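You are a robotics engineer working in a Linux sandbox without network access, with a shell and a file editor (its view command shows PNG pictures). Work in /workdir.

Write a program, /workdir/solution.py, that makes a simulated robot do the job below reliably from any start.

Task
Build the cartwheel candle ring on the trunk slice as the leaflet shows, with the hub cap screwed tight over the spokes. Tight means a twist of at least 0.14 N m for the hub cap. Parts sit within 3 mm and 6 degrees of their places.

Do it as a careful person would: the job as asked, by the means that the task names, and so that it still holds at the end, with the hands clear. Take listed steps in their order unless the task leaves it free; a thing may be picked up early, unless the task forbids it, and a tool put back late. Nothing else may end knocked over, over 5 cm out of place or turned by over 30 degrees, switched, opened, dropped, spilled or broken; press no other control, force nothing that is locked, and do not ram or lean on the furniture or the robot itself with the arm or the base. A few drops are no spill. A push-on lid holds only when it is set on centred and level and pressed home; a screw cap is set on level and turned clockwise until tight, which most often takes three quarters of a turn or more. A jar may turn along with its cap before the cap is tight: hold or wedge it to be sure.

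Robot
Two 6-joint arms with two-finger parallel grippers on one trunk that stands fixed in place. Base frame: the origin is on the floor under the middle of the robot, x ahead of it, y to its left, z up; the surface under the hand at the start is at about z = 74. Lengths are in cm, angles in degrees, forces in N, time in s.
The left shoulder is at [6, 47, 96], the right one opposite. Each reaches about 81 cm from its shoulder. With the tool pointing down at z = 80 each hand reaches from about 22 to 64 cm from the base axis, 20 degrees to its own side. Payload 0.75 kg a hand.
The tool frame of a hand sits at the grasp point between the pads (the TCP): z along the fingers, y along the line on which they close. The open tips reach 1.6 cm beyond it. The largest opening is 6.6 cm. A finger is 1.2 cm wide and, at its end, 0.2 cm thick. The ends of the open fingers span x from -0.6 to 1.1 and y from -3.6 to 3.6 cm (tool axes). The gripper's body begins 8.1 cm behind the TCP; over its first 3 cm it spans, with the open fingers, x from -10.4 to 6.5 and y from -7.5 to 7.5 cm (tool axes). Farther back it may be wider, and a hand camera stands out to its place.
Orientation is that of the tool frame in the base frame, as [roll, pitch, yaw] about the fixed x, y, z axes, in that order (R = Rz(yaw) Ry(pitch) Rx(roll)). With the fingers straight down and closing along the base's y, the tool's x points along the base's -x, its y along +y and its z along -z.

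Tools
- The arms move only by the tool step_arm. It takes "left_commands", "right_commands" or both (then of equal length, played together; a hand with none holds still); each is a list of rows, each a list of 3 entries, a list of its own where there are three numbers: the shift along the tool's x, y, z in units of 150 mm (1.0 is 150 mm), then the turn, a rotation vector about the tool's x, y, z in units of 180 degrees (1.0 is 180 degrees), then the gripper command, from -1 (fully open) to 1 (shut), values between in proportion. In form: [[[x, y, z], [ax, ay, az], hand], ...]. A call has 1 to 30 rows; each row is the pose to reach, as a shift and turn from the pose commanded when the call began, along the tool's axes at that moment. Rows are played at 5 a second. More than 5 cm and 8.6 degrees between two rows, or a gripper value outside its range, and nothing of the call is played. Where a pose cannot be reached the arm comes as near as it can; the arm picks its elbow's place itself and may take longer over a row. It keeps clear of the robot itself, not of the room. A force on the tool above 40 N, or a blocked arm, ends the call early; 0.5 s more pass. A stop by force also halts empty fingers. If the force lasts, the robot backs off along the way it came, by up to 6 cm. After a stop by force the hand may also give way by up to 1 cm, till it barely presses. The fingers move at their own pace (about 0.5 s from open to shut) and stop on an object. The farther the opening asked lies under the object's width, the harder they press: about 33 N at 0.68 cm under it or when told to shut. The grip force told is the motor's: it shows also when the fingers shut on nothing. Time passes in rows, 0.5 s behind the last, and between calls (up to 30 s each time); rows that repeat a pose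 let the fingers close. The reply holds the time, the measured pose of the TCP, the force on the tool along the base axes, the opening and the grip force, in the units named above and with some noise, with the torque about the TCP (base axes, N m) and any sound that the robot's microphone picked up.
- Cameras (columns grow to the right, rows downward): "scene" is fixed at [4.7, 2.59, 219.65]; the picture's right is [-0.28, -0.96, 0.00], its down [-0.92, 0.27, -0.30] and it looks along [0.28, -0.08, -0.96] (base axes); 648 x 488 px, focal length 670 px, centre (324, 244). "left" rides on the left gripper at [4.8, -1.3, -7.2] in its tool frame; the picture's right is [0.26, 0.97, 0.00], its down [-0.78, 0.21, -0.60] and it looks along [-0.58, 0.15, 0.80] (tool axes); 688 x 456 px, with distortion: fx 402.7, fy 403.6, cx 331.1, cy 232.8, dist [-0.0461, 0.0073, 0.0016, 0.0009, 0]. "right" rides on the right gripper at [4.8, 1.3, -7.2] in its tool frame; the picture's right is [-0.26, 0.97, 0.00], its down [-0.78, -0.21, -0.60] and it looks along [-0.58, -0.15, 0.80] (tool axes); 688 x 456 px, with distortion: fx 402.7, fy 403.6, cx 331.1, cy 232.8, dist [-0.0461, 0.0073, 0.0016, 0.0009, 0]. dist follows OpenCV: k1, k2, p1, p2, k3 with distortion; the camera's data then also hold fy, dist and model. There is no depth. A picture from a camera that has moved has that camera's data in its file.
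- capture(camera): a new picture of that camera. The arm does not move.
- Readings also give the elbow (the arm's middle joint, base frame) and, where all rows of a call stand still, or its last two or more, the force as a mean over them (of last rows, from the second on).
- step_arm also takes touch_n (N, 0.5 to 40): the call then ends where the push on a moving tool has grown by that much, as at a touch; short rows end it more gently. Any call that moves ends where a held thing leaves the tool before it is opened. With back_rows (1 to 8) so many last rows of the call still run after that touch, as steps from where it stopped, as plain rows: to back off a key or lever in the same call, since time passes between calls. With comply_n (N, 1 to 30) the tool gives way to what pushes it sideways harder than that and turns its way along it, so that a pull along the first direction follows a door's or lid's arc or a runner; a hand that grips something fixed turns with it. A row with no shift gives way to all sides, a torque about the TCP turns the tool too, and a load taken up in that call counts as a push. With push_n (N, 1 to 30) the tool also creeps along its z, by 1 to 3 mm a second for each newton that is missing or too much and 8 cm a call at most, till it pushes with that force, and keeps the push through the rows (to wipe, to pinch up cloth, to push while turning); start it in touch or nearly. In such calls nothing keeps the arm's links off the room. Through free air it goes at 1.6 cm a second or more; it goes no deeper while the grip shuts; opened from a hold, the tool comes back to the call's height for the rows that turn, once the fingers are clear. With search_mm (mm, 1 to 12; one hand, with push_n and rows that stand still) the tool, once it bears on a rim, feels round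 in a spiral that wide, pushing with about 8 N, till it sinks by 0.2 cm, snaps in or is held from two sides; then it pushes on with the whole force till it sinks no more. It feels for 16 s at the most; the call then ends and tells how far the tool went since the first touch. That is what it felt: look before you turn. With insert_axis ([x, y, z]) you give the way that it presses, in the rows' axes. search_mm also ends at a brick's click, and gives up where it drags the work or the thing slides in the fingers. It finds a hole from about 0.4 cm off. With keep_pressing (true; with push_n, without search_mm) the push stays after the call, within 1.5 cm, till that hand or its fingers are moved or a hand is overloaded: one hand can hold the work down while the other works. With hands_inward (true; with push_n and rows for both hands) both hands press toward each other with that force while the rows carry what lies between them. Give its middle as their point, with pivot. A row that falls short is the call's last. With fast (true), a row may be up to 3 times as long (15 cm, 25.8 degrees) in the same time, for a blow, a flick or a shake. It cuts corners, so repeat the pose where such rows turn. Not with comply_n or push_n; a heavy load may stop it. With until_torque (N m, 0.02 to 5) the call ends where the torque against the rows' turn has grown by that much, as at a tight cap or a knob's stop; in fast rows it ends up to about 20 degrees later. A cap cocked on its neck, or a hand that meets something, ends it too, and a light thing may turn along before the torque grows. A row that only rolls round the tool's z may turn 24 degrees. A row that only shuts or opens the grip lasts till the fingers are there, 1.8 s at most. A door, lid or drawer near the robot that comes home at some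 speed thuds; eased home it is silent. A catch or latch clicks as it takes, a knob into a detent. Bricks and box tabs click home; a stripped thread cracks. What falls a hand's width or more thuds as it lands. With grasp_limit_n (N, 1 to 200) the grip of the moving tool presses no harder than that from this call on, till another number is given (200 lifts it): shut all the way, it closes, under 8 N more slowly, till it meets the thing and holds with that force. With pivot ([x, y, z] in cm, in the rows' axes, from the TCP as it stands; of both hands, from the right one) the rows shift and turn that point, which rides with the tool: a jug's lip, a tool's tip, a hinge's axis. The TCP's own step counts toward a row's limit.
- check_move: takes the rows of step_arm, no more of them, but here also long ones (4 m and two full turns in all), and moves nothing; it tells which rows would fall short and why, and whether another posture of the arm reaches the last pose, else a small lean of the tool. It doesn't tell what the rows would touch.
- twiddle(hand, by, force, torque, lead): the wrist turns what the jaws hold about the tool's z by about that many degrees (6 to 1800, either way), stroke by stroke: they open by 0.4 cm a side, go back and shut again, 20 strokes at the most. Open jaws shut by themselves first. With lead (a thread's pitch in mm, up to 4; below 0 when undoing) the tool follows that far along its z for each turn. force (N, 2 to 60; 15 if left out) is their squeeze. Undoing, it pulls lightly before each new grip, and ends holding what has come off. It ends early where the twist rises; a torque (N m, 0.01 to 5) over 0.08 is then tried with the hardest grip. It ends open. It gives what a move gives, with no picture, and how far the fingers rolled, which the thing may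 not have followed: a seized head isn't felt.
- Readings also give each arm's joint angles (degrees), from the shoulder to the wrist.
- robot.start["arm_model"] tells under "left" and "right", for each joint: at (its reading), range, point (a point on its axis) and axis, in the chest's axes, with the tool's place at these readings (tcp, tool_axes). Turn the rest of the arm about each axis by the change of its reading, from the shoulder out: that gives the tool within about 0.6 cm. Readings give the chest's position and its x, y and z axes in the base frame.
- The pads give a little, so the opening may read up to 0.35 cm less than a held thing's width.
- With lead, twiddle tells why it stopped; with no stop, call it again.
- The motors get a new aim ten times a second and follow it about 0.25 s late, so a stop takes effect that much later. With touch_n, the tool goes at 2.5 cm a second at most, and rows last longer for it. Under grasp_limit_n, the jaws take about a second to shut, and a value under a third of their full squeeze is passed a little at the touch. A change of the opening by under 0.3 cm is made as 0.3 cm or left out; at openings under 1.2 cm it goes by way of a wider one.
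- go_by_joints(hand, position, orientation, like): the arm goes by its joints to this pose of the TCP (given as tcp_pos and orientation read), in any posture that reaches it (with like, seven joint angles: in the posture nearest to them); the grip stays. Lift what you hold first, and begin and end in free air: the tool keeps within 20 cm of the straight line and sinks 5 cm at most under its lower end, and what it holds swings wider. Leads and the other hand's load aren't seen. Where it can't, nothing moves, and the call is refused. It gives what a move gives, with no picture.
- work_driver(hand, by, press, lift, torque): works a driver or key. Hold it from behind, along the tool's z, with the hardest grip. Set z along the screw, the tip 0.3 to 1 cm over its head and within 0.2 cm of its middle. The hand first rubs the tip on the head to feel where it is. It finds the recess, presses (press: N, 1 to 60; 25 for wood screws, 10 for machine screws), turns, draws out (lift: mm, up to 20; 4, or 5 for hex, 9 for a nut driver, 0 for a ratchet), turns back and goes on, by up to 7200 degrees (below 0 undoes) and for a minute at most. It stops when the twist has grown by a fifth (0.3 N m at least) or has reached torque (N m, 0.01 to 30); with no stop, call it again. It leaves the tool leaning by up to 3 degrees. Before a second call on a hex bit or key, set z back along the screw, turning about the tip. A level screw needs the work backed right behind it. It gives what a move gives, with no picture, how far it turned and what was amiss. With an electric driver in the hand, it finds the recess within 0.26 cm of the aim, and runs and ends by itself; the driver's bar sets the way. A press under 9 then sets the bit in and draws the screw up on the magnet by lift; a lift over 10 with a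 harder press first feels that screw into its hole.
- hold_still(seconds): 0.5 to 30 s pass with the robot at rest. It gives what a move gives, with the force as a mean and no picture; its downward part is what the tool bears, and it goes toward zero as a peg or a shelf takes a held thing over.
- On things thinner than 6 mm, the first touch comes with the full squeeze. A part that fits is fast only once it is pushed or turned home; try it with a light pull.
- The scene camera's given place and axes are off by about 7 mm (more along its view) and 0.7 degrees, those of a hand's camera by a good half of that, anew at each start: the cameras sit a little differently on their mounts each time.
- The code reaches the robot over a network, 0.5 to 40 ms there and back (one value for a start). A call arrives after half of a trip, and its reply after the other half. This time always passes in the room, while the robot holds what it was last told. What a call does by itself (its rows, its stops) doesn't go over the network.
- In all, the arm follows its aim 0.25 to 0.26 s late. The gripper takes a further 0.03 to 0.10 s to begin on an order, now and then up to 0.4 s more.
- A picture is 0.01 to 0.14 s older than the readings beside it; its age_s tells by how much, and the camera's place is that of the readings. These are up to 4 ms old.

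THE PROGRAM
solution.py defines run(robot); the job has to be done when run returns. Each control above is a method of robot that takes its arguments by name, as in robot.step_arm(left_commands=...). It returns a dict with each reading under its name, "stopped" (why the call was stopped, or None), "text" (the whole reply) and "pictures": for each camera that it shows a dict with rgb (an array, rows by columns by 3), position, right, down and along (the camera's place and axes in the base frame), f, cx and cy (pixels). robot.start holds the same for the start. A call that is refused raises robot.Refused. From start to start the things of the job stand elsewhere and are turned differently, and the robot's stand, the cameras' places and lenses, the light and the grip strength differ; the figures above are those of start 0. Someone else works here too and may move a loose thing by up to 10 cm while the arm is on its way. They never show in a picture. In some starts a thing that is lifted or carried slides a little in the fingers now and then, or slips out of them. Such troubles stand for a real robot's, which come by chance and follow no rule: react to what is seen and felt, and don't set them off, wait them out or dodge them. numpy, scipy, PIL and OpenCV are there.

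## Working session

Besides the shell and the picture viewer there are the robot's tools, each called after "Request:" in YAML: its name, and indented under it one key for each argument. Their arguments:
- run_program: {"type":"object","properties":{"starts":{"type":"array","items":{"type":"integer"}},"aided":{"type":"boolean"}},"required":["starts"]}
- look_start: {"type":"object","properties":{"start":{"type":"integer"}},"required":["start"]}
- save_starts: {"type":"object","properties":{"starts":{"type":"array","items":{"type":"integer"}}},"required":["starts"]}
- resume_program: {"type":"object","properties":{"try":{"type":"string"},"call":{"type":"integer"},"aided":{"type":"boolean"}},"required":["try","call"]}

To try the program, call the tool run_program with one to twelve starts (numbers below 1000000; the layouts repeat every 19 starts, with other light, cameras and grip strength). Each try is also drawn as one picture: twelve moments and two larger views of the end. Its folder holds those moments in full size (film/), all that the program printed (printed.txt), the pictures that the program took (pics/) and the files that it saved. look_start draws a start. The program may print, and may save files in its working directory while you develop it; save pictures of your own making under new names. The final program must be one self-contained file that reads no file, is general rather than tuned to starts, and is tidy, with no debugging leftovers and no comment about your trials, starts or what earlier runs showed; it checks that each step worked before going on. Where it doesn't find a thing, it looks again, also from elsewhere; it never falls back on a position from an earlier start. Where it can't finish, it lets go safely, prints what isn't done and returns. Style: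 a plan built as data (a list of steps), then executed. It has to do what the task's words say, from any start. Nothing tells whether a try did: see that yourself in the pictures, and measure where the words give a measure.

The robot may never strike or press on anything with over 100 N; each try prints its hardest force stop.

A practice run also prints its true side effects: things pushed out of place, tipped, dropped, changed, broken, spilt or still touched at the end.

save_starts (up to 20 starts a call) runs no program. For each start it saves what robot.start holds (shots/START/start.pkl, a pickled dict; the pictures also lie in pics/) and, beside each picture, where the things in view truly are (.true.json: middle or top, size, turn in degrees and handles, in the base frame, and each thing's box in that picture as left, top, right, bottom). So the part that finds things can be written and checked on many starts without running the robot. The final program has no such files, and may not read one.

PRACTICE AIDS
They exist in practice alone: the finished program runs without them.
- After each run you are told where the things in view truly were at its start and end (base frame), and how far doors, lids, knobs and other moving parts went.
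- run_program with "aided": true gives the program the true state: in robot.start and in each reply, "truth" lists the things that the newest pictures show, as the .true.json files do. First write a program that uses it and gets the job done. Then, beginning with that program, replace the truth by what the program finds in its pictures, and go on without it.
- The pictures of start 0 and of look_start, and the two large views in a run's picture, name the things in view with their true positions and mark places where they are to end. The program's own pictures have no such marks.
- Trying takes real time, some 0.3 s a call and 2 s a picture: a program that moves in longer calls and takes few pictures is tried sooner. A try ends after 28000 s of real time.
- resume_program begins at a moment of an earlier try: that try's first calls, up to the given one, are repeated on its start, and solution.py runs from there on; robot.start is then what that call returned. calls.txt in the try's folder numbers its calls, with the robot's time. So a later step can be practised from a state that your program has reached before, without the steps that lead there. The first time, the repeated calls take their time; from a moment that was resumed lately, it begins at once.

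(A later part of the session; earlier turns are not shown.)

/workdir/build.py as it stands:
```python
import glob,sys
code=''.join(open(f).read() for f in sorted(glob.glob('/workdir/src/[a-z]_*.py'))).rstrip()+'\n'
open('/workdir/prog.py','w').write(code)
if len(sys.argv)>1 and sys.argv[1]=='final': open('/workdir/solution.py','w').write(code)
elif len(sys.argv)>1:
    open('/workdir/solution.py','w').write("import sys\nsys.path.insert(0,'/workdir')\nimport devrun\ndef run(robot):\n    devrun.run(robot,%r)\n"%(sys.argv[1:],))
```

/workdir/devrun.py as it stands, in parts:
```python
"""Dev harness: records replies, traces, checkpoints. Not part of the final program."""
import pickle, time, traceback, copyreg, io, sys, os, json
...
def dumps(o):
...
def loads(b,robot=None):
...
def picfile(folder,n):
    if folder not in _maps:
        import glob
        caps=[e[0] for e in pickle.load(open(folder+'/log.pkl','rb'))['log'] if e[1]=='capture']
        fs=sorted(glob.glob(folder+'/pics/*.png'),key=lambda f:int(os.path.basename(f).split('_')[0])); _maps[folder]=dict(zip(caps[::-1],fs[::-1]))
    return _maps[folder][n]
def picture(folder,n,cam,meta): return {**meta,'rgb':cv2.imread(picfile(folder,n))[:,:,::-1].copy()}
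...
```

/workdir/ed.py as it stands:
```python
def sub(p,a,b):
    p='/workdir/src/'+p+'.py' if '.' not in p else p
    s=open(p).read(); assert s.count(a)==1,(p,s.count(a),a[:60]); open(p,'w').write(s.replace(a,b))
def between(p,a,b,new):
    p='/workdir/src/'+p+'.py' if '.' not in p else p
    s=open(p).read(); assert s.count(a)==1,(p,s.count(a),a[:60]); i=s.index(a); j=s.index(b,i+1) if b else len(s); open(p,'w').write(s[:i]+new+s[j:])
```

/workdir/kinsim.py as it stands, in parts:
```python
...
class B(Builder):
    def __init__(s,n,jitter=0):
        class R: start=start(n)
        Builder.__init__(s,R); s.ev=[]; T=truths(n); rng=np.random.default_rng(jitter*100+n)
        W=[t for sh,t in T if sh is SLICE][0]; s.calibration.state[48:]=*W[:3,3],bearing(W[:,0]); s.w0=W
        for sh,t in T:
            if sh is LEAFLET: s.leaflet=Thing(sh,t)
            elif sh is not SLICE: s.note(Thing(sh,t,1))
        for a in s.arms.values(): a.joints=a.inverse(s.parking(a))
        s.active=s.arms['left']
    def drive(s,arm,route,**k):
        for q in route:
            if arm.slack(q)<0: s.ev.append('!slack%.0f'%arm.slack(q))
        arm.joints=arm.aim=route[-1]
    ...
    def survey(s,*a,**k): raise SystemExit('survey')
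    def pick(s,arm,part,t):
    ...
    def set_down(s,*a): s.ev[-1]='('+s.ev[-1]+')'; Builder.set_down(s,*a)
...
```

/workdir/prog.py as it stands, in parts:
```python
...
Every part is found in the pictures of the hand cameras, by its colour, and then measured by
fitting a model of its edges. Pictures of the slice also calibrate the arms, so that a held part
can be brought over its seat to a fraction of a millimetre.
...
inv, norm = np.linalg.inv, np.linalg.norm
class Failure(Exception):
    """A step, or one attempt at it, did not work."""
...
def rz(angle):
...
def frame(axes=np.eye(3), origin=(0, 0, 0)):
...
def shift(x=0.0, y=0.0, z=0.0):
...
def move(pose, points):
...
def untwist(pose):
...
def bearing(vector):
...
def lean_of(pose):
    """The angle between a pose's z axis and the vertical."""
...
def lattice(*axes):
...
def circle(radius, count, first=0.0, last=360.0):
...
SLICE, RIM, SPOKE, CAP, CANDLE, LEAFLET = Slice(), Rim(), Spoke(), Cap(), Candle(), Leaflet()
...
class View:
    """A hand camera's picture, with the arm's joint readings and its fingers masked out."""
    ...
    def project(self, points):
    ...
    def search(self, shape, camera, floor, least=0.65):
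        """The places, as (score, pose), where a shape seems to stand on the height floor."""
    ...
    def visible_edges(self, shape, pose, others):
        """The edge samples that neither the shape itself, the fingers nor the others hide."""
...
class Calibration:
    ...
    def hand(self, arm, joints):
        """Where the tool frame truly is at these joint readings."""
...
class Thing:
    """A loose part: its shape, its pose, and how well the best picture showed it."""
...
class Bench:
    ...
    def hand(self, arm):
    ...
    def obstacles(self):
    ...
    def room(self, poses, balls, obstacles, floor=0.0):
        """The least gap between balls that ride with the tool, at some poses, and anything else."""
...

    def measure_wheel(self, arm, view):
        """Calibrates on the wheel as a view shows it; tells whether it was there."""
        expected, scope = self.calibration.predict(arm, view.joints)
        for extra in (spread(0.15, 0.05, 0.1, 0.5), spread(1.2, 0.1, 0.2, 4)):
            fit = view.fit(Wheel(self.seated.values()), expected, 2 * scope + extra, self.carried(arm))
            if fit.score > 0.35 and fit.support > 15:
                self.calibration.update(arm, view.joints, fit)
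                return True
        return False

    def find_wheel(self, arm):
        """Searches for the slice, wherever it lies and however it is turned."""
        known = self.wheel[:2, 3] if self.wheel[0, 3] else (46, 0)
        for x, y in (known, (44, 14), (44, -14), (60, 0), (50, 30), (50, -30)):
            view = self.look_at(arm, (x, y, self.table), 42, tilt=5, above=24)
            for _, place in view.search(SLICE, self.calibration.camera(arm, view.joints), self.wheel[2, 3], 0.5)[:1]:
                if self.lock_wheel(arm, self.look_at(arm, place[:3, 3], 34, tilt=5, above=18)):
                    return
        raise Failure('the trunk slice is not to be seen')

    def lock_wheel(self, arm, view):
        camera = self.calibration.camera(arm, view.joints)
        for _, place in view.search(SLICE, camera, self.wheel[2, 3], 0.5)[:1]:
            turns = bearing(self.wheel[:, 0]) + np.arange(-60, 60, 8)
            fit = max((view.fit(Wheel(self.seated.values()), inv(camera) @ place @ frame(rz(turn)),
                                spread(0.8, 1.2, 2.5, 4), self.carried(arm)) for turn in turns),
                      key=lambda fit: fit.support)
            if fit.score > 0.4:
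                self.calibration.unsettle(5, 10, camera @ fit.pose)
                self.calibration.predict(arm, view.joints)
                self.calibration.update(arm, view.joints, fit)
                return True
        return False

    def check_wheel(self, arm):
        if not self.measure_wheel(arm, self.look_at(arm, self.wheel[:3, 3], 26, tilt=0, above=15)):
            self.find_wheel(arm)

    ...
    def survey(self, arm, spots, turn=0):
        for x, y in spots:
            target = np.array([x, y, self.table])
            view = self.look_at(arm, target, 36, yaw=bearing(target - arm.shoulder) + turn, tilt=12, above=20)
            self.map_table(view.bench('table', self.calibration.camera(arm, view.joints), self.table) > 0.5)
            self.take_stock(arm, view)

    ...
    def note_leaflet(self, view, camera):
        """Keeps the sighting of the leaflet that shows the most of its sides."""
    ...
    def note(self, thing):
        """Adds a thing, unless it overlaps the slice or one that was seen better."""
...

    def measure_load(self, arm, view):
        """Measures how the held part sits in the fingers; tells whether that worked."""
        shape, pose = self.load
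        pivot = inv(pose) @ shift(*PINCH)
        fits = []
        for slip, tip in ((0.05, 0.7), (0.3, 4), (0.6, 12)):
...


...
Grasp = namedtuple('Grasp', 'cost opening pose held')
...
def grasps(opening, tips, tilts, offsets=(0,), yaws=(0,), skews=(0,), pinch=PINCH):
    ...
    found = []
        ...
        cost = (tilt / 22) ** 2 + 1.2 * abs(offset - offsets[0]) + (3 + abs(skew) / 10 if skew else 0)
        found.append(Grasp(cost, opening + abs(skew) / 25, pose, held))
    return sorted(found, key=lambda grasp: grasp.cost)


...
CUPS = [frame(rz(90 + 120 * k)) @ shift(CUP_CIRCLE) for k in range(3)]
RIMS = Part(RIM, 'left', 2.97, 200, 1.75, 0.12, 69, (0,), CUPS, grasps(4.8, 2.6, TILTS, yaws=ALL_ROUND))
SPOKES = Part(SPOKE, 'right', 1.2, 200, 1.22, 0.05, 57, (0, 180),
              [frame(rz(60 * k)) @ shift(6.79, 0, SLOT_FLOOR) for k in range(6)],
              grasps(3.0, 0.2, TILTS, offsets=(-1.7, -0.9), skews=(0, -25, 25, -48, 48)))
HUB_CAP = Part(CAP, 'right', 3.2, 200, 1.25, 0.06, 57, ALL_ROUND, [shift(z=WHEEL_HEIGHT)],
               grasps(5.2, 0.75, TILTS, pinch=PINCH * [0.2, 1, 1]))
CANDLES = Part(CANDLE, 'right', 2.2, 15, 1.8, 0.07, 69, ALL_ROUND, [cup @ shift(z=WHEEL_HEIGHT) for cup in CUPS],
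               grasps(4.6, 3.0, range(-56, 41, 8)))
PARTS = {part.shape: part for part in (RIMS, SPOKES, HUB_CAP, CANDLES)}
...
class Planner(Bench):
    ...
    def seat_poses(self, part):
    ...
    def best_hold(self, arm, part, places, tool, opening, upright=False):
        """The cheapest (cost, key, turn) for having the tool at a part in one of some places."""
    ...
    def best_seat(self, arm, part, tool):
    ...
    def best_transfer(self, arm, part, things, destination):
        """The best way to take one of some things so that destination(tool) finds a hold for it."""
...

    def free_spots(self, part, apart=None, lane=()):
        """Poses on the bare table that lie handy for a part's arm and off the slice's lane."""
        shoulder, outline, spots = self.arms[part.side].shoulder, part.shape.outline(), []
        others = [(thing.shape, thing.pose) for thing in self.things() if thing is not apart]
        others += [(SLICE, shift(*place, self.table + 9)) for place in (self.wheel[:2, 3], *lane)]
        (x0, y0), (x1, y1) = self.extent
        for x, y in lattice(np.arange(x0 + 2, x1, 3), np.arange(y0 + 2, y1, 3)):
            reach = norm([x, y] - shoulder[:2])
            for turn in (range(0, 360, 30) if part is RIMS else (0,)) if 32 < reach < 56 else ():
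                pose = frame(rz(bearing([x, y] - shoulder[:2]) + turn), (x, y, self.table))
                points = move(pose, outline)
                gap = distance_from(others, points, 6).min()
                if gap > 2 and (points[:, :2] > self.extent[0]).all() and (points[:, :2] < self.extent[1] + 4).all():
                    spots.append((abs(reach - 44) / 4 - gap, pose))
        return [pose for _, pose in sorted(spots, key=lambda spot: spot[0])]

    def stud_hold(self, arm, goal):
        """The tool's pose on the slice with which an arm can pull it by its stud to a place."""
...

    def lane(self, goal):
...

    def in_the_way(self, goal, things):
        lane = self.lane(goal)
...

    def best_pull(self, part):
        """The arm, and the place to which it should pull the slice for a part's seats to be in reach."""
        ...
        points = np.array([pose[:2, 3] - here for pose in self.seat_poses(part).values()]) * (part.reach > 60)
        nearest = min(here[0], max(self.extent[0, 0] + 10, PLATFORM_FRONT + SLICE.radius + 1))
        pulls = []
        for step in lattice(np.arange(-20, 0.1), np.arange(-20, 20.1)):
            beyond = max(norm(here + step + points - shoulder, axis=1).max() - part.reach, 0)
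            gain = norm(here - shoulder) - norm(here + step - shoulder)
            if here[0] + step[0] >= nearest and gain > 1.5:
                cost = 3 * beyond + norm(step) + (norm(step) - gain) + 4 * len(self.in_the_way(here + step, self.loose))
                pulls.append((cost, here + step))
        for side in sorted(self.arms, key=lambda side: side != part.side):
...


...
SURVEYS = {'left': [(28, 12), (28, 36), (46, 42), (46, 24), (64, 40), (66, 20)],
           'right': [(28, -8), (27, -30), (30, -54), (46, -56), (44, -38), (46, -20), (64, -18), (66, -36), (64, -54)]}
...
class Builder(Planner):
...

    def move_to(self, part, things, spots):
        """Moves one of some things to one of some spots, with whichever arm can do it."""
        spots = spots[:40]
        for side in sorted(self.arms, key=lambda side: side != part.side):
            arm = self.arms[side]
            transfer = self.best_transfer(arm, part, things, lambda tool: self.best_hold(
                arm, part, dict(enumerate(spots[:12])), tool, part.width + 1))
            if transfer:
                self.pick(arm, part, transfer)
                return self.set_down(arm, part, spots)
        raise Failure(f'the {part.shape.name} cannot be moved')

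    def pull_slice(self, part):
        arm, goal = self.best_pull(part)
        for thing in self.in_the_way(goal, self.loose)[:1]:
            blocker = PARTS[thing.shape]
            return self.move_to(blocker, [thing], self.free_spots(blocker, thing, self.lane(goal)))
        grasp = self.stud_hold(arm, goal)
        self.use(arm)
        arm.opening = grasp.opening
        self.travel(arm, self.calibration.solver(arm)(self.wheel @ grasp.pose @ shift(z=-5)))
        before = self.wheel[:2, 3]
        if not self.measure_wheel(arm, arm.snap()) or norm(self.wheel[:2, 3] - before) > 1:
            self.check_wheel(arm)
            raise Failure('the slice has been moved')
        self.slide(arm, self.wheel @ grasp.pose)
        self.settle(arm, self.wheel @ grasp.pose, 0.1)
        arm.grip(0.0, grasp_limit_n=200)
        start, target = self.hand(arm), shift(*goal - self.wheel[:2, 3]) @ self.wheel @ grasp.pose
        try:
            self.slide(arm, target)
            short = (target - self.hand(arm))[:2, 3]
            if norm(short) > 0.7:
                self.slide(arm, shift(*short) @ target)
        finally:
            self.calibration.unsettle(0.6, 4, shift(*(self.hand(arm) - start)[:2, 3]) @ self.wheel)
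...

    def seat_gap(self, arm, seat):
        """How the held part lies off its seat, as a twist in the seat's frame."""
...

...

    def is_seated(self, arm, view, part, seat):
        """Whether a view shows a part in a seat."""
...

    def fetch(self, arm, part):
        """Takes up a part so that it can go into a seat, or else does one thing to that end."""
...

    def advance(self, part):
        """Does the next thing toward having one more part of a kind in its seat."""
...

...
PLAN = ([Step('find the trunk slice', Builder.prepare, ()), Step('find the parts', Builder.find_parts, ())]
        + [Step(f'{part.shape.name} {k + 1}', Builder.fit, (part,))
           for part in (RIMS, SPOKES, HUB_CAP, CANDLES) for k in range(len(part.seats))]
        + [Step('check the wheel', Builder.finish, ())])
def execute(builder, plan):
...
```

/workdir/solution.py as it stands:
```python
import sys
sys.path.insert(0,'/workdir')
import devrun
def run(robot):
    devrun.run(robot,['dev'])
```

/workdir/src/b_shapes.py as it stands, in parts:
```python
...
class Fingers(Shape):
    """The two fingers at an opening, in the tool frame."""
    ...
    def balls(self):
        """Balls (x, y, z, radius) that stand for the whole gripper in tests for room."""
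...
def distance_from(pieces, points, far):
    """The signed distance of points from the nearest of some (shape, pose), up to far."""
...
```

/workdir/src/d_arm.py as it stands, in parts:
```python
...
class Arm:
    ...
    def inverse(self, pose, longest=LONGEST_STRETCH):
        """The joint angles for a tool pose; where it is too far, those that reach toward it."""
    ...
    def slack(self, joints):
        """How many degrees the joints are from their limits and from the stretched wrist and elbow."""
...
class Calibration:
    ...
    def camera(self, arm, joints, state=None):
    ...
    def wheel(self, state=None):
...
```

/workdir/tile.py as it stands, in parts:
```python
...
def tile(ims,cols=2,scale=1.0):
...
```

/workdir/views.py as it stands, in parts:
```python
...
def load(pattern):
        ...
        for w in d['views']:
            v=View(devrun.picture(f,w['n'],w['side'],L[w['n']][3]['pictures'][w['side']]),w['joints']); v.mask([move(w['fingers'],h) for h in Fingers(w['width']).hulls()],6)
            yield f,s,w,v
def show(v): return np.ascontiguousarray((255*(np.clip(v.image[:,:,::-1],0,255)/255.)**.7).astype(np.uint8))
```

View /workdir/tmp/a.png

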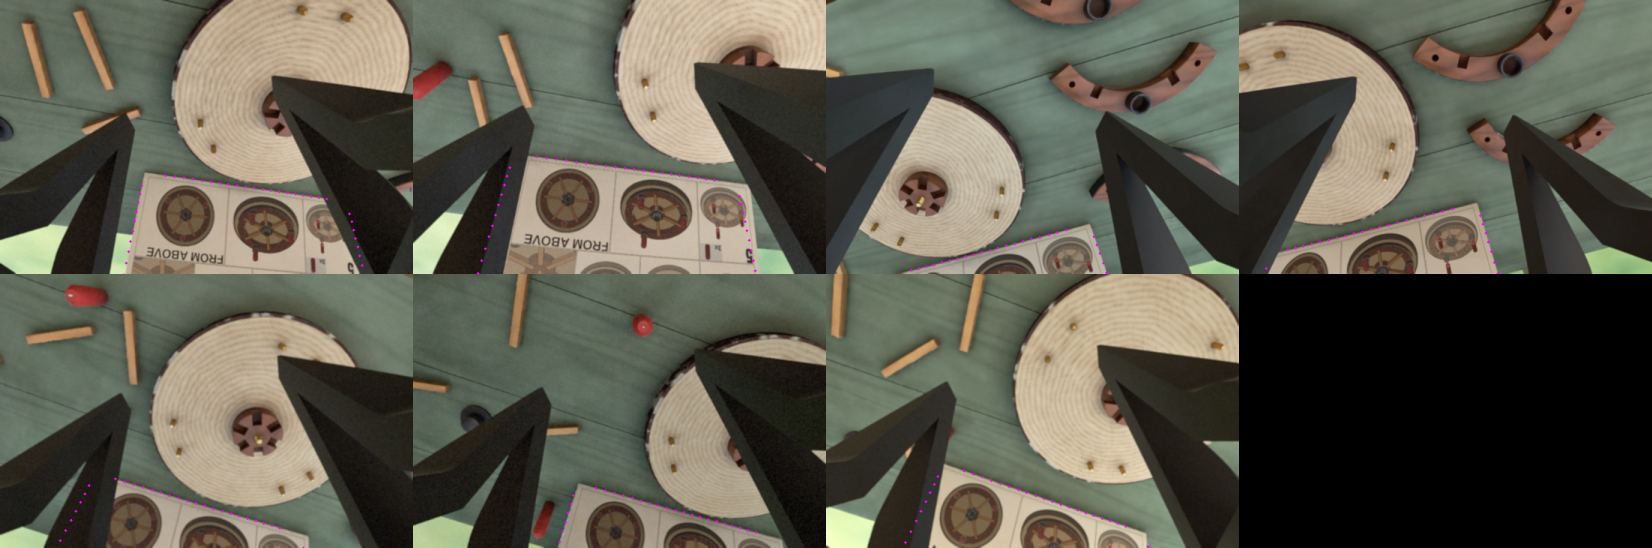

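```bash
cd /workdir && python3 - <<'E'
from ed import *
sub('e_bench','''            for _, place in view.search(SLICE, self.calibration.camera(arm, view.joints), self.wheel[2, 3], 0.5)[:1]:
                if self.lock''','''            camera = self.calibration.camera(arm, view.joints)
            self.note_leaflet(view, camera)
            for _, place in view.search(SLICE, camera, self.wheel[2, 3], 0.5)[:1]:
                if self.lock''')
between('f_planning','    def free_spots(','    def stud_hold(','''    def free_spots(self, part, apart=None, lane=()):
        """Poses on the bare table, handy for a part's arm and off the slice's lane; the best first."""
        shoulder, outline, spots = self.arms[part.side].shoulder[:2], part.shape.outline()[::3], []
        others = [(thing.shape, thing.pose) for thing in self.things() if thing is not apart]
        others += [(SLICE, shift(*place, self.table + 9)) for place in (self.wheel[:2, 3], *lane)]
        low, high = self.extent + [[3, 9], [-3, -3]]
        for place in lattice(np.arange(low[0], high[0], 3.5), np.arange(low[1], high[1], 3.5)):
            reach = norm(place - shoulder)
            for turn in part.shape.turns[::9] if 32 < reach < 60 else ():
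                pose = frame(rz(bearing(place - shoulder) + turn), (*place, self.table))
                points = move(pose, outline)
                gap = distance_from(others, points, 5).min()
                if gap > 2 and (low < points[:, :2]).all() and (points[:, :2] < high).all():
                    spots.append((abs(reach - 46) / 5 - gap, pose))
        return [pose for _, pose in sorted(spots, key=lambda spot: spot[0])]

''')
sub('f_planning','''max(self.extent[0, 0] + 10,''','''max(self.extent[0, 0] + 12,''')
between('f_planning','    def best_pull(','''        nearest = min(''','''    def beyond_reach(self, part, step=(0, 0)):
        """How much too far from its arm a part's farthest seat would be if the slice made a step."""
        seats = list(self.seat_poses(part).values()) if part in (RIMS, CANDLES) else [self.wheel]
        return max(norm(seat[:2, 3] + step - self.arms[part.side].shoulder[:2]) for seat in seats) - part.reach

    def best_pull(self, part):
        """The arm, and the place to which it should pull the slice for a part's seats to be in reach."""
        here, shoulder = self.wheel[:2, 3], self.arms[part.side].shoulder[:2]
''')
sub('f_planning','''            beyond = max(norm(here + step + points - shoulder, axis=1).max() - part.reach, 0)
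''','')
sub('f_planning','''cost = 3 * beyond + norm(step) + (norm(step) - gain) + 4 * len(self.in_the_way(here + step, self.loose))
''','''cost = (3 * max(self.beyond_reach(part, step) + 1.5, 0) + 2 * norm(step) - gain
                        + 4 * len(self.in_the_way(here + step, self.loose)))
''')
sub('f_planning',"0.12, 69, (0,)","0.12, 70, (0,)")
sub('f_planning',"1.22, 0.05, 57,","1.22, 0.05, 57.5,")
sub('f_planning',"1.25, 0.06, 57,","1.25, 0.06, 58,")
sub('f_planning',"1.8, 0.07, 69,","1.8, 0.07, 71,")
between('g_handling','    def move_to(','        grasp = self.stud_hold','''    def move_to(self, part, things, spots):
        """Moves one of some things to one of some spots, with whichever arm can; tells whether one could."""
        for side in sorted(self.arms, key=lambda side: side != part.side):
            arm = self.arms[side]
            transfer = self.best_transfer(arm, part, things, lambda tool: self.best_hold(
                arm, part, dict(enumerate(spots[:200 // len(part.turns)])), tool, part.width + 1))
            if transfer:
                self.pick(arm, part, transfer)
                self.set_down(arm, part, spots)
                return True
        return False

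    def take_for_seat(self, part, things, dearest=np.inf):
        """Picks up one of some things in such a way that it can go into a seat; tells whether it could."""
        arm = self.arms[part.side]
        transfer = self.best_transfer(arm, part, things, lambda tool: self.best_seat(arm, part, tool))
        if transfer and transfer.cost < dearest:
            self.pick(arm, part, transfer)
            return True
        return False

    def clear_lane(self, part, blockers, goal):
        """Uses up, or moves aside, one of the things that lie in the way of the slice."""
        if not self.take_for_seat(part, [thing for thing in blockers if thing.shape is part.shape], dearest=6):
            thing = min(blockers, key=lambda thing: -thing.shape.height)
            kind = PARTS[thing.shape]
            if not self.move_to(kind, [thing], self.free_spots(kind, thing, self.lane(goal))):
                raise Failure(f'a {thing.shape.name} cannot be moved out of the way')

    def pull_slice(self, part):
        arm, goal = self.best_pull(part)
        blockers = self.in_the_way(goal, self.loose)
        if blockers:
            return self.clear_lane(part, blockers, goal)
''')
between('g_handling','    def fetch(','    def advance(','''    def make_handy(self, part, things):
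        """Moves a thing to where it can be taken with a grasp that suits a seat; tells whether it could."""
        arm = self.arms[part.side]
        grasp = next((grasp for grasp in part.grasps if self.best_seat(arm, part, grasp.held)), None)
        if not grasp:
            return False
        spots = (spot for spot in self.free_spots(part, things[0] if len(things) == 1 else None)
                 if self.best_hold(arm, part, {0: spot}, grasp.held, grasp.opening))
        return self.move_to(part, things, list(itertools.islice(spots, 100)))

    def fetch(self, arm, part):
        """Takes up a part so that it can go into a seat, or else does one thing to that end."""
        things = [thing for thing in self.loose if thing.shape is part.shape]
        if not things:
            self.survey(arm, SURVEYS[arm.side], turn=40)
        elif self.beyond_reach(part) > 0:
            if not (part is RIMS and len(things) > 1 and self.take_for_seat(part, things, dearest=6)):
                self.pull_slice(part)
        elif not self.take_for_seat(part, things) and not self.make_handy(part, things):
            self.pull_slice(part)

''')
sub('kinsim.py','''        for sh,t in T:
            if sh is LEAFLET: s.leaflet=Thing(sh,t)
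            elif sh is not SLICE: s.note(Thing(sh,t,1))
''','''        for sh,t in T:
            if sh is LEAFLET: s.leaflet=Thing(sh,t)
            elif sh is not SLICE: s.note(Thing(sh,t,1))
        x0=min(t.outline()[:,0].min() for t in s.loose)-2.5; y0=min(W[1,3]-66,min(t.outline()[:,1].min() for t in s.loose)-4)
        s.extent=np.array([[x0,y0],[x0+69,y0+135]]); s.leaflet=s.leaflet or Thing(LEAFLET,shift(max(x0+55.5,W[0,3]+27),W[1,3],74))
''')
sub('kinsim.py',"if arm.slack(q)<0:","if arm.slack(q)<-1:")
E
python3 build.py; timeout 550 python3 kinsim.py 2>&1 | tail -30
```

```text
0 R-0 R-24 PULLl[-4,6] R+32 PULLr[-2,-2] S-0 S-0 S-0 S+8 S+8 S-16 (K+16) K-0 C-0 C+8 C+24 3s
1 R-0 R+24 (R-0) R+32 PULLr[-3,-4] S-0 S-0 S-0 S-8 S+32~ PULLr[-1,-2] PULLr[-1,-2] PULLr[-1,-2] PULLr[-1,-2] PULLr[0,-3] PULLr[-0,-3] PULLr[-0,-3] (C-0) PULLr[0,-3] PULLr[0,-3] (C-0) PULLr[0,-3] PULLr[-0,-4] PULLr[0,-5] FAIL the slice cannot be brought within reach for a spoke 84s
2 R-0 R-8 R+16 S-0 PULLr[-2,-6] S-0 S-0 S+8 S-0 S+8 K-0 C-0 C-0 C-24 2s
3 R-8 PULLl[-7,8] R+24 R+32 PULLr[-1,-2] S-0 S-0 S-0 S-0 S+8 S+8 (K-24) K-0 C-0 C+16 C-16 3s
4 R-0 R+24 PULLl[-3,2] R-32 S+16 S+16 (S-0) PULLr[-8,-11] S+8 S-0 S-0 S+8 K-0 C-0 C+16 C+24 4s
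5 R-0 R+32 PULLl[-3,3] R-32 PULLr[-7,-8] S-0 S-0 S-0 S-0 S+16 S+8 (K-24) K-0 C-0 C+16 C-24 3s
6 R-0 R-0 R+16 PULLr[-3,-3] S-0 (C-0) PULLr[0,-2] S-0 S-0 S+8 S+8 S-16 K-0 C-0 C-0 C+24 2s
7 R-0 R+16 PULLl[-5,6] (R-0) R+32 S-0 S-0 S-0 S+8 S+8 S+32~ (K+8) K-0 C-0 C-0 C+32 5s
8 R-0 R-0 R-32 PULLr[-5,-6] S-0 S-0 S-8 S+8 S+16 S+16~ (K+16) K-0 C-0 C+8 C-24 3s
9 R-16 (R-0) (S-0) PULLl[-10,9] R+24 R+32 PULLr[0,-4] S-0 S-0 S+8 S+8 S-0 S-0 K-0 C-0 C+24 C-24 7s
10 R-0 R+24 PULLl[-3,2] R-40 S+8 (C-0) (S-0) PULLr[-8,-10] S-0 S-0 S+8 S+24 S+40~ K-0 C-0 C+16 C-24 4s
11 R+8 (R-0) (S+8) PULLl[-6,8] R+24 R-32 PULLr[-1,-2] S-0 S-0 S-0 S+8 S-0 S+16 K-0 C-0 C+16 C-16 7s
12 R-0 R+16 PULLl[-2,1] (R-0) R+32 (C-0) PULLr[-3,-12] S-0 S-0 S-0 S-0 S+16 (C-0) PULLr[-0,-3] PULLr[0,-3] S+32 (K+16) K-0 C-0 C-0 C+16 23s
13 R-0 R+32 R-32 PULLr[-7,-6] S-0 PULLr[-2,-1] S+8 S-0 S-0 S-0 S+16 K-0 C-0 C+8 C-24 2s
14 R+8 R+24 PULLl[-3,3] (R-0) R-32 (C-0) S+24 PULLr[-9,-8] S-0 S+24 (C-0) PULLr[-0,-6] S-0 S-0 S+8 K-0 C-0 C+8 C-24 6s
15 R-0 R+16 R+32 S-0 (C-0) PULLr[-5,-8] S-0 S-0 S+8 S-8 S+24 (K-8) K-0 C-0 C+16 C+16 3s
16 R-0 R+24 (R-0) R+32 PULLr[-7,-4] S-0 S-0 S-8 S-0 S-16 S+24~ K-0 C-0 C-16 C-40 5s
17 R+24 PULLr[-10,7] R+32 (R-0) PULLl[-3,2] R+32 (C-0) PULLr[-1,-10] S-0 S-0 S-0 S-0 S+8 S+24~ (K+32) K-0 C-0 C+8 C-24 8s
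18 R-0 R+16 R-32 S-0 PULLr[-9,-5] S-0 S-0 S+8 S-8 S+16 K-0 C-0 C+16 C+24 2s
```

```bash
cd /workdir && python3 - <<'E'
from kinsim import *
b=B(1); a=b.arms['right']; part=SPOKES
for t in b.loose:
  if t.shape is SPOKE and t.pose[0,3]>60:
    print(t.pose[:2,3],norm(t.pose[:2,3]-[6,-47]),bearing(t.pose[:,0]),b.leaflet.pose[:2,3]); k=0
    for g in part.grasps:
        for turn in part.turns:
            p=t.pose@frame(rz(turn))@g.pose; q=a.inverse(p)
            if a.slack(q)>1 and k<8:
                k+=1; B_=Fingers(g.opening).balls(); ob=[o for o in b.obstacles() if o[1] is not t.pose]
                print('  tilt %.0f yaw %.0f slack %.1f/%.1f'%(180-lean_of(p),bearing(-p[:,0]),a.slack(q),a.slack(a.inverse(shift(z=3.5)@p))),[(o[0].name,round(b.room([p,p@shift(z=-2),p@shift(z=-5)],B_,[o]),2)) for o in ob if b.room([p,p@shift(z=-2),p@shift(z=-5)],B_,[o])<.1])
E
```

```text
[ 67.1 -21.6] 66.16925267826439 -94.0 [81.05  0.2 ]
  tilt 24 yaw 61 slack 1.7/4.8 [('candle', np.float64(-0.09)), ('leaflet', np.float64(0.06))]
  tilt 32 yaw 61 slack 6.6/10.3 [('candle', np.float64(-0.41))]
  tilt 32 yaw -119 slack 3.6/7.4 [('candle', np.float64(-1.78))]
  tilt 32 yaw 61 slack 5.8/9.6 [('candle', np.float64(-0.6))]
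  tilt 32 yaw -119 slack 4.6/8.3 [('candle', np.float64(-1.71))]
  tilt 40 yaw 61 slack 8.8/12.8 [('candle', np.float64(-0.59))]
  tilt 40 yaw -119 slack 6.5/10.5 [('candle', np.float64(-2.11))]
  tilt 24 yaw 38 slack 7.9/11.2 [('candle', np.float64(-1.71))]
[ 72.6 -32.5] 68.16017899037531 65.0 [81.05  0.2 ]
  tilt 32 yaw 40 slack 5.5/9.3 []
  tilt 32 yaw 40 slack 4.2/7.9 []
  tilt 32 yaw -140 slack 1.8/5.6 []
  tilt 40 yaw 40 slack 8.8/12.2 []
  tilt 40 yaw -140 slack 4.8/8.8 []
  tilt 24 yaw 17 slack 3.4/6.6 []
  tilt 40 yaw 40 slack 7.9/11.9 []
  tilt 40 yaw -140 slack 5.9/10.0 []
```

```bash
cd /workdir && python3 - <<'E'
from ed import *
sub('f_planning',"gap = distance_from(others, points, 5).min()","gap = distance_from(others, points, 9).min()")
sub('f_planning',"spots.append((abs(reach - 46) / 5 - gap, pose))","spots.append((abs(reach - 46) / 4 - gap, pose))")
between('f_planning','    def in_the_way(','    def beyond_reach(','''    def in_the_way(self, goal):
        """The things that the slice would touch on its way to a place, or come too near to grasp."""
        lane = self.lane(goal)
        gaps = [norm(thing.outline()[:, None, :2] - lane, axis=2).min(0) - SLICE.radius for thing in self.loose]
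        return [thing for thing, gap in zip(self.loose, gaps) if gap.min() < min(gap[0] - 0.2, 2.8)]

    def hindrances(self, part, things):
        """The loose things without one of which some arm could grasp one of the things."""
        places, loose, found = {thing: thing.pose for thing in things}, self.loose, []
        for other in loose:
            if other not in things and min(other.gap(thing.outline()) for thing in things) < 9:
                self.loose = [thing for thing in loose if thing is not other]
                if any(self.best_hold(arm, part, places, grasp.pose, grasp.opening)
                       for arm in self.arms.values() for grasp in part.grasps):
                    found.append(other)
        self.loose = loose
        return found

''')
sub('f_planning',"self.in_the_way(here + step, self.loose)","self.in_the_way(here + step)")
sub('f_planning','''        found.append(Grasp(cost, opening + abs(skew) / 25, pose, held))
''','''        found += [Grasp(cost + 4 * less, opening + abs(skew) / 25 - less, pose, held) for less in (0, 0.8)]
''')
between('g_handling','    def clear_lane(','        grasp = self.stud_hold','''    def move_aside(self, things, lane=()):
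        return any(self.move_to(PARTS[thing.shape], [thing], self.free_spots(PARTS[thing.shape], thing, lane))
                   for thing in sorted(things, key=lambda thing: -thing.shape.height))

    def pull_slice(self, part):
        """Pulls the slice nearer to a part's arm, or first uses up or moves what lies in the way."""
        arm, goal = self.best_pull(part)
        blockers, lane = self.in_the_way(goal), self.lane(goal)
        if blockers:
            if self.take_for_seat(part, [thing for thing in blockers if thing.shape is part.shape], dearest=6) \\
                    or self.move_aside(blockers, lane) \\
                    or self.move_aside(self.hindrances(PARTS[blockers[0].shape], blockers[:1]), lane):
                return
            raise Failure(f'a {blockers[0].shape.name} cannot be moved out of the way')
''')
sub('g_handling','''        elif not self.take_for_seat(part, things) and not self.make_handy(part, things):
            self.pull_slice(part)
''','''        elif not (self.take_for_seat(part, things) or self.make_handy(part, things)
                  or self.move_aside(self.hindrances(part, things))):
            self.pull_slice(part)
''')
sub('kinsim.py','''            elif sh is not SLICE: s.note(Thing(sh,t,1))
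''','''            elif sh is not SLICE: s.note(Thing(sh,t,1))
        s.T=T
''')
E
python3 build.py; timeout 550 python3 kinsim.py 2>&1 | tail -30
```

```text
0 R-0 R-24 PULLl[-4,6] R+32 PULLr[-2,-2] S-0 S-0 S-0 S+8 S+8 S-16 (K+16) K-0 C-0 C+8 C+24 3s
1 R-0 R+24 (R-0) R+32 PULLr[-3,-4] S-0 S-0 S-0 S-8 S+32~ (C-0) S+32~ K-0 C-0 C+16 C-16 15s
2 R-0 R-8 R+16 S-0 PULLr[-2,-4] S-0 PULLr[-0,-2] S-0 S+8 S-0 S+8 K-0 C-0 C-0 C-24 2s
3 R-8 (R-0) PULLl[-7,8] R+32 R+24 (C-0) PULLr[-1,-2] S-0 S-0 S-0 S-0 S+8 S+8 (K+24) K-0 C-0 C+16 C-16 9s
4 R-0 R+24 PULLl[-3,2] R-32 S+16 S+16 (S-0) PULLr[-8,-11] S+8 S-0 S-0 S+8 K-0 C-0 C+16 C+24 4s
5 R-0 R+32 PULLl[-3,3] R-32 PULLr[-8,-7] S-0 S-0 S-0 S-0 S+16 S+8 (K+24) K-0 C-0 C+16 C-24 3s
6 R-0 R-0 R+16 PULLr[-3,-1] S-0 (C-0) PULLr[0,-3] S-0 S-0 S+8 S+8 S+16 K-0 C-0 C+8 C+32 3s
7 R-0 R+16 PULLl[-5,6] (R-0) R+32 S-0 S-0 S-0 S+8 S+8 S+32~ (K+16) K-0 C-0 C-0 C+32 6s
8 R-0 R-0 R-32 PULLr[-6,-5] S-0 S-0 S-8 S-8 S+16 S+16~ (K+16) K-0 C-0 C+8 C-24 3s
9 R-16 (R-0) (S-0) PULLl[-10,9] R+32 R+24 PULLr[0,-4] S-0 S-0 S+8 S-0 S+8 S-0 K-0 C-0 C+24 C-24 9s
10 R-0 R+24 PULLl[-2,3] R-40 S+16 (C-0) (S-0) PULLr[-9,-11] S-0 S+8 S-0 S+24 S+40~ K-0 C-0 C+16 C+24 6s
11 R+8 (R-0) (S+8) PULLl[-7,7] R+24 R+32 S-0 S-0 S-0 S+8 S+16 S-0 K-0 C-0 C+16 C+24 8s
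12 R-0 R+16 PULLl[-2,1] (R-0) R-32 S+8 (C-0) PULLr[-7,-9] S-0 S+8 S-0 S-0 S+16 (K+16) K-0 C-0 C+16 C+16 7s
13 R-0 R+32 R-32 S-0 PULLr[-9,-6] S-0 S-0 S-0 S+8 S+16 K-0 C-0 C+8 C-24 2s
14 R+8 R+24 (S-0) PULLl[-4,2] (R-0) R+32 S+16 S+32 (C-0) (C-0) PULLr[-8,-13] S-0 S-0 S+8 S+8 K-0 C-0 C+16 C-24 8s
15 R-0 R+16 R+32 S-0 (C-0) (C-0) PULLr[-6,-7] S-0 S-0 S+8 S-8 S+24 (K-8) K-0 C+16 C-0 C+16 5s
16 R-0 R+24 (R-0) R+32 (C-0) PULLr[-3,-8] S-0 S-0 S-8 S+8 S-8 S+8~ K-0 C-0 C+8 C-40 6s
17 R+24 (R-0) (R-0) PULLr[-11,11] R+24 R+32 (C-0) PULLr[-3,-12] S-0 S-0 S-0 S-0 S+8 S+24~ (K+32) K-0 C-0 C+8 C+24 12s
18 R-0 R+16 R-32 S-0 S+8 PULLr[-5,-6] (C-0) PULLr[-2,-1] S-0 S+8 S-8 S+16 K-0 C-0 C+16 C-24 4s
```

```bash
cd /workdir && cat > hooks.py <<'E'
import prog, devrun, pickle, numpy as np
from prog import *
def wrap_method(cls,name,after=None,before=None):
    f=getattr(cls,name)
    def g(self,*a,**k):
        if before: before(self,*a,**k)
        r=f(self,*a,**k)
        if after: after(self,r,*a,**k)
        return r
    setattr(cls,name,g)
def tw(t): return '(%.2f %.2f %.2f|%.1f %.1f %.1f)'%(*t[:3],*np.degrees(t[3:]))
def install(R):
    S=dict(views=[],fits=[],checks={},trace=[],gaps=[])
    def log(*a): S['trace'].append('[%d] '%R.n+' '.join(map(str,a)))
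    def stock(b,arm,view,*a,**k): S['views'].append(dict(n=R.n,side=arm.side,joints=view.joints,camera=b.calibration.camera(arm,view.joints),fingers=arm.fingers,width=arm.width,table=b.table,wheel=b.wheel))
    wrap_method(Bench,'take_stock',before=stock)
    def fit(v,r,shape,guess,scope,others=()): S['fits'].append((R.n,devrun.dumps((shape,guess,scope,list(others),tuple(r)))))
    wrap_method(View,'fit',after=fit)
    wrap_method(Bench,'calibrate',after=lambda b,r,arm:log('cal',arm.side,b.calibration.state[b.calibration.BLOCKS[arm.side]:][:6],'wheel',b.calibration.state[48:]))
    wrap_method(Bench,'find_wheel',before=lambda b,arm:log('find wheel'))
    wrap_method(Bench,'survey',after=lambda b,r,*a,**k:log('survey',''.join(sorted(t.shape.name[0] for t in b.loose)),b.extent.ravel().round(0)))
    wrap_method(Arm,'jump',before=lambda a,q:R.n>2 and log('JUMP',a.side,a.joints,q))
    def pick(b,arm,part,t): g=t.grasp; log('pick',part.shape.name,arm.side,t.thing.pose[:2,3].round(0),'tilt %.0f cost %.1f open %.1f'%(np.degrees(np.arctan2(g.held[2,0],-g.held[2,2])),t.cost,g.opening),'' if np.allclose(g.pose,g.held) else 'skew')
    wrap_method(Builder,'pick',before=pick)
    def ml0(b,arm,view): b._old=b.load.pose; S['k']=len(S['fits'])
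    def ml(b,r,arm,view):
        fs=[devrun.loads(f[1])[4] for f in S['fits'][S['k']:]]; f=max(fs,key=lambda f:f[3]); d=untwist(inv(b._old)@b.load.pose)
        if not r or norm(d[:3])>.04 or norm(d[3:])>.007: log('  load',r,'w %.2f'%arm.width,tw(d),'score %.2f/%.0f'%f[2:])
    wrap_method(Bench,'measure_load',before=ml0,after=ml)
    def mw0(b,arm,view): b._oldw=inv(b.hand(arm))@b.wheel
    def mw(b,r,arm,view):
        f=devrun.loads(S['fits'][-1][1])[4]; d=untwist(inv(b._oldw)@inv(b.hand(arm))@b.wheel)
        if b.loose and (not r or norm(d[:3])>.12 or f[2]<.45): log('  wheel',r,tw(d),'score %.2f/%.0f'%f[2:])
    wrap_method(Bench,'measure_wheel',before=mw0,after=mw)
    def gap(b,r,arm,seat):
        if not S['gaps'] or S['gaps'][-1][0]!=R.n or abs(S['gaps'][-1][2]-r).max()>1e-6: log('    gap',tw(r),'F',np.array(arm.reply[arm.side+'_contact_force']).round(0))
        S['gaps'].append((R.n,b.load.shape.name,r))
    wrap_method(Builder,'seat_gap',after=gap)
    wrap_method(Builder,'set_down',after=lambda b,r,arm,part,spots:log('set down'))
    wrap_method(Builder,'insert',before=lambda b,arm,part,seat:log(' insert at %.0f'%norm((b.wheel@seat)[:2,3]-arm.shoulder[:2])))
    def seated(b,r,arm,view,part,seat):
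        f=devrun.loads(S['fits'][-1][1]); log(' seated',r,tw(untwist(inv(f[1])@f[4][0])),'score %.2f/%.0f'%f[4][2:])
    wrap_method(Builder,'is_seated',after=seated)
    wrap_method(Planner,'best_pull',after=lambda b,r,part:log('pull',r[0].side,b.wheel[:2,3],'->',r[1],'blockers',len(b.in_the_way(r[1]))))
    wrap_method(Bench,'check_wheel',after=lambda b,r,arm:log('wheel at',b.calibration.state[48:]))
    def check(b,part): b.__dict__.pop('_old',0); S['checks'][R.n]=devrun.dumps(b); log('checkpoint',part.shape.name,len(b.seated),'t %.0f'%R.t)
    wrap_method(Builder,'advance',before=lambda b,part:(not b.load) and check(b,part))
    wrap_method(Builder,'recover',before=lambda b:log('RECOVER',repr(sys.exc_info()[1])))
    return S
import sys
def resume(R,folder,n,args):
    b=devrun.loads(pickle.load(open('/workdir/runs/'+folder+'/log.pkl','rb'))['checks'][n],R)
    plan=PLAN[2+len(b.seated):]
    execute(b,plan[:int(args[0])] if args else plan)
E
cat > tr.py <<'E'
import pickle,sys,glob,re
for f in sorted(glob.glob('/workdir/runs/'+sys.argv[1]+'*')):
    d=pickle.load(open(f+'/log.pkl','rb')); a,b=(map(int,sys.argv[3:5]) if len(sys.argv)>4 else (0,1e9)); print('==',f.split('/')[-1])
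    for l in d['trace']:
        if a<=int(l[1:l.index(']')])<=b and re.search(sys.argv[2] if len(sys.argv)>2 else '',l): print(l)
E
python3 build.py dev
```

```text
(no output)
```

Request:
run_program:
  starts: [2]

```text
start 2: the program ran to its end; ended at 159 s after 124 calls; force stops 0; side effects: cartwheel felloe is still touched; picture: runs/011_start2/film.png
truly, at the start (base frame, cm): trunk slice middle [38.0, 6.3, 77.5], turned 178.0 degrees; rim piece middle [27.4, 41.2, 76.0], turned -176.0 degrees; red candle middle [26.6, -20.2, 77.6], turned 134.0 degrees; rim piece middle [38.5, 39.5, 76.0], turned -3.0 degrees; red candle middle [51.0, -33.3, 77.6], turned -99.0 degrees; rim piece middle [53.8, 36.2, 76.0], turned -19.0 degrees; red candle middle [34.1, -28.7, 77.6], turned 142.0 degrees; wheel spoke middle [39.5, -13.8, 74.6], turned 9.0 degrees; wheel spoke middle [40.6, -36.2, 74.6], turned -168.0 degrees; wheel spoke middle [52.3, -14.7, 74.6], turned 151.0 degrees; wheel spoke middle [62.8, -37.7, 74.6], turned -122.0 degrees; wheel spoke middle [41.1, -23.7, 74.6], turned -16.0 degrees; wheel spoke middle [54.3, -28.4, 74.6], turned 168.0 degrees; hub cap middle [27.5, -46.0, 75.3], turned 6.0 degrees; leaflet middle [74.6, 10.3, 87.3], turned -87.0 degrees
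truly, at the end (base frame, cm): trunk slice middle [38.0, 6.3, 77.5], turned 178.0 degrees; rim piece middle [32.2, 46.7, 76.0], turned -176.0 degrees; red candle middle [26.6, -20.2, 77.6], turned 134.0 degrees; rim piece middle [38.5, 39.5, 76.0], turned -3.0 degrees; red candle middle [51.0, -33.3, 77.6], turned -99.0 degrees; rim piece middle [46.2, 10.9, 87.2], turned 28.0 degrees; red candle middle [34.1, -28.7, 77.6], turned 142.0 degrees; wheel spoke middle [39.5, -13.8, 74.6], turned 9.0 degrees; wheel spoke middle [40.6, -36.2, 74.6], turned -168.0 degrees; wheel spoke middle [52.3, -14.7, 74.6], turned 151.0 degrees; wheel spoke middle [62.8, -37.7, 74.6], turned -122.0 degrees; wheel spoke middle [41.1, -23.7, 74.6], turned -16.0 degrees; wheel spoke middle [54.3, -28.4, 74.6], turned 168.0 degrees; hub cap middle [27.5, -46.0, 75.3], turned 6.0 degrees; leaflet middle [74.6, 10.3, 87.3], turned -87.0 degrees
trying again: the rim piece has been moved
trying again: the rim piece has been moved
trying again: the rim piece and its seat are not both in view
trying again: the rim piece and its seat are not both in view
trying again: the rim piece and its seat are not both in view
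trying again: the rim piece and its seat are not both in view
trying again: the rim piece and its seat are not both in view
trying again: the rim piece and its seat are not both in view
trying again: the rim piece and its seat are not both in view
trying again: the rim piece and its seat are not both in view
trying again: the rim piece and its seat are not both in view
trying again: the rim piece and its seat are not both in view
trying again: the rim piece and its seat are not both in view
trying again: the rim piece and its seat are not both in view
trying again: the rim piece and its seat are not both in view
stopped: a rim piece could not be fitted; not done: rim piece 1, rim piece 2, rim piece 3, spoke 1, spoke 2, spoke 3, spoke 4, spoke 5, spoke 6, hub cap 1, candle 1, candle 2, candle 3, check the wheel
calls 124 pics 49 simt 158 real 120 cpu 9
```

```bash
cd /workdir && python3 tr.py 011 | head -40
cat > ov.py <<'E'
"""ov.py RUN n1 n2 ...: overlays of the fits made on the pictures of those calls"""
from views import *
f=glob.glob('runs/'+sys.argv[1]+'*')[0]; d=pickle.load(open(f+'/log.pkl','rb')); L={e[0]:e for e in d['log']}; ims=[]
for n in map(int,sys.argv[2:]):
    side=L[n][2]['camera']; v=View(devrun.picture(f,n,side,L[n][3]['pictures'][side]),None); im=show(v); best={}
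    for k,b in d['fits']:
        if k==n:
            sh,g,sc,ot,r=devrun.loads(b); key=(type(sh).__name__,tuple(g[:3,3].round(0)))
            if key not in best or r[3]>best[key][3][3]: best[key]=(sh,g,ot,r)
    y=16
    for sh,g,ot,r in best.values():
        col=(255,0,255) if r[2]>.35 else (0,255,255)
        for p in v.project(move(r[0],v.visible_edges(sh,r[0],ot)[:,:3])): cv2.circle(im,tuple(map(int,p.round())),1,col,-1)
        cv2.putText(im,'%d %s %.2f/%.0f'%(n,type(sh).__name__,r[2],r[3]),(4,y),0,.5,(255,255,255),1); y+=16
    ims.append(im)
cv2.imwrite('tmp/a.png',tile(ims,min(len(ims),2 if len(ims)<5 else 3),1 if len(ims)<5 else .8))
E
```

```text
== 011_start2
[2] find wheel
[18] cal left [ 0.05 -0.05 -0.18 -1.01  1.76  1.17] wheel [ 37.29   6.09  77.53 -61.86]
[31] cal right [ 0.97  0.06 -0.41 -1.34 -1.43  0.62] wheel [ 37.99   6.53  77.56 -61.19]
[49] survey ccchssssss [ 20. -62.  88.  40.]
[62] survey ccchrrrssssss [ 19. -62.  88.  68.]
[62] checkpoint rim piece 0 t 76
[62] pick rim piece left [25. 41.] tilt 8 cost 2.2 open 4.8 
[66] RECOVER Failure('the rim piece has been moved')
[68] checkpoint rim piece 0 t 86
[68] pick rim piece left [41. 40.] tilt 0 cost 2.2 open 4.8 
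[72] RECOVER Failure('the rim piece has been moved')
[74] checkpoint rim piece 0 t 95
[74] pick rim piece left [56. 36.] tilt 0 cost 2.4 open 4.8 
[85]   load True w 2.94 (0.17 0.00 0.29|0.1 -0.2 0.1) score 0.44/52
[85]  insert at 55
[87]   wheel False (0.01 0.00 -0.00|0.0 -0.0 -0.0) score 0.00/0
[87] RECOVER Failure('the rim piece and its seat are not both in view')
[88]  insert at 55
[90]   wheel False (0.00 0.00 -0.00|0.0 -0.0 -0.0) score 0.00/0
[90] RECOVER Failure('the rim piece and its seat are not both in view')
[91]  insert at 55
[93]   wheel False (0.00 0.00 -0.00|0.0 -0.0 -0.0) score 0.00/0
[93] RECOVER Failure('the rim piece and its seat are not both in view')
[94]  insert at 55
[96]   wheel False (0.00 0.00 -0.00|0.0 -0.0 -0.0) score 0.00/0
[96] RECOVER Failure('the rim piece and its seat are not both in view')
[97]  insert at 55
[99]   wheel False (0.00 0.00 -0.00|0.0 -0.0 -0.0) score 0.00/0
[99] RECOVER Failure('the rim piece and its seat are not both in view')
[100]  insert at 55
[102]   wheel False (0.00 0.00 -0.00|0.0 -0.0 -0.0) score 0.00/0
[102] RECOVER Failure('the rim piece and its seat are not both in view')
[103]  insert at 55
[105]   wheel False (0.00 0.00 -0.00|0.0 -0.0 -0.0) score 0.00/0
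[105] RECOVER Failure('the rim piece and its seat are not both in view')
[106]  insert at 55
[108]   wheel False (0.00 0.00 -0.00|0.0 -0.0 -0.0) score 0.00/0
[108] RECOVER Failure('the rim piece and its seat are not both in view')
[109]  insert at 55
```

```bash
cd /workdir && python3 ov.py 011 64 66 70 72 85 87
```

```text
(no output)
```

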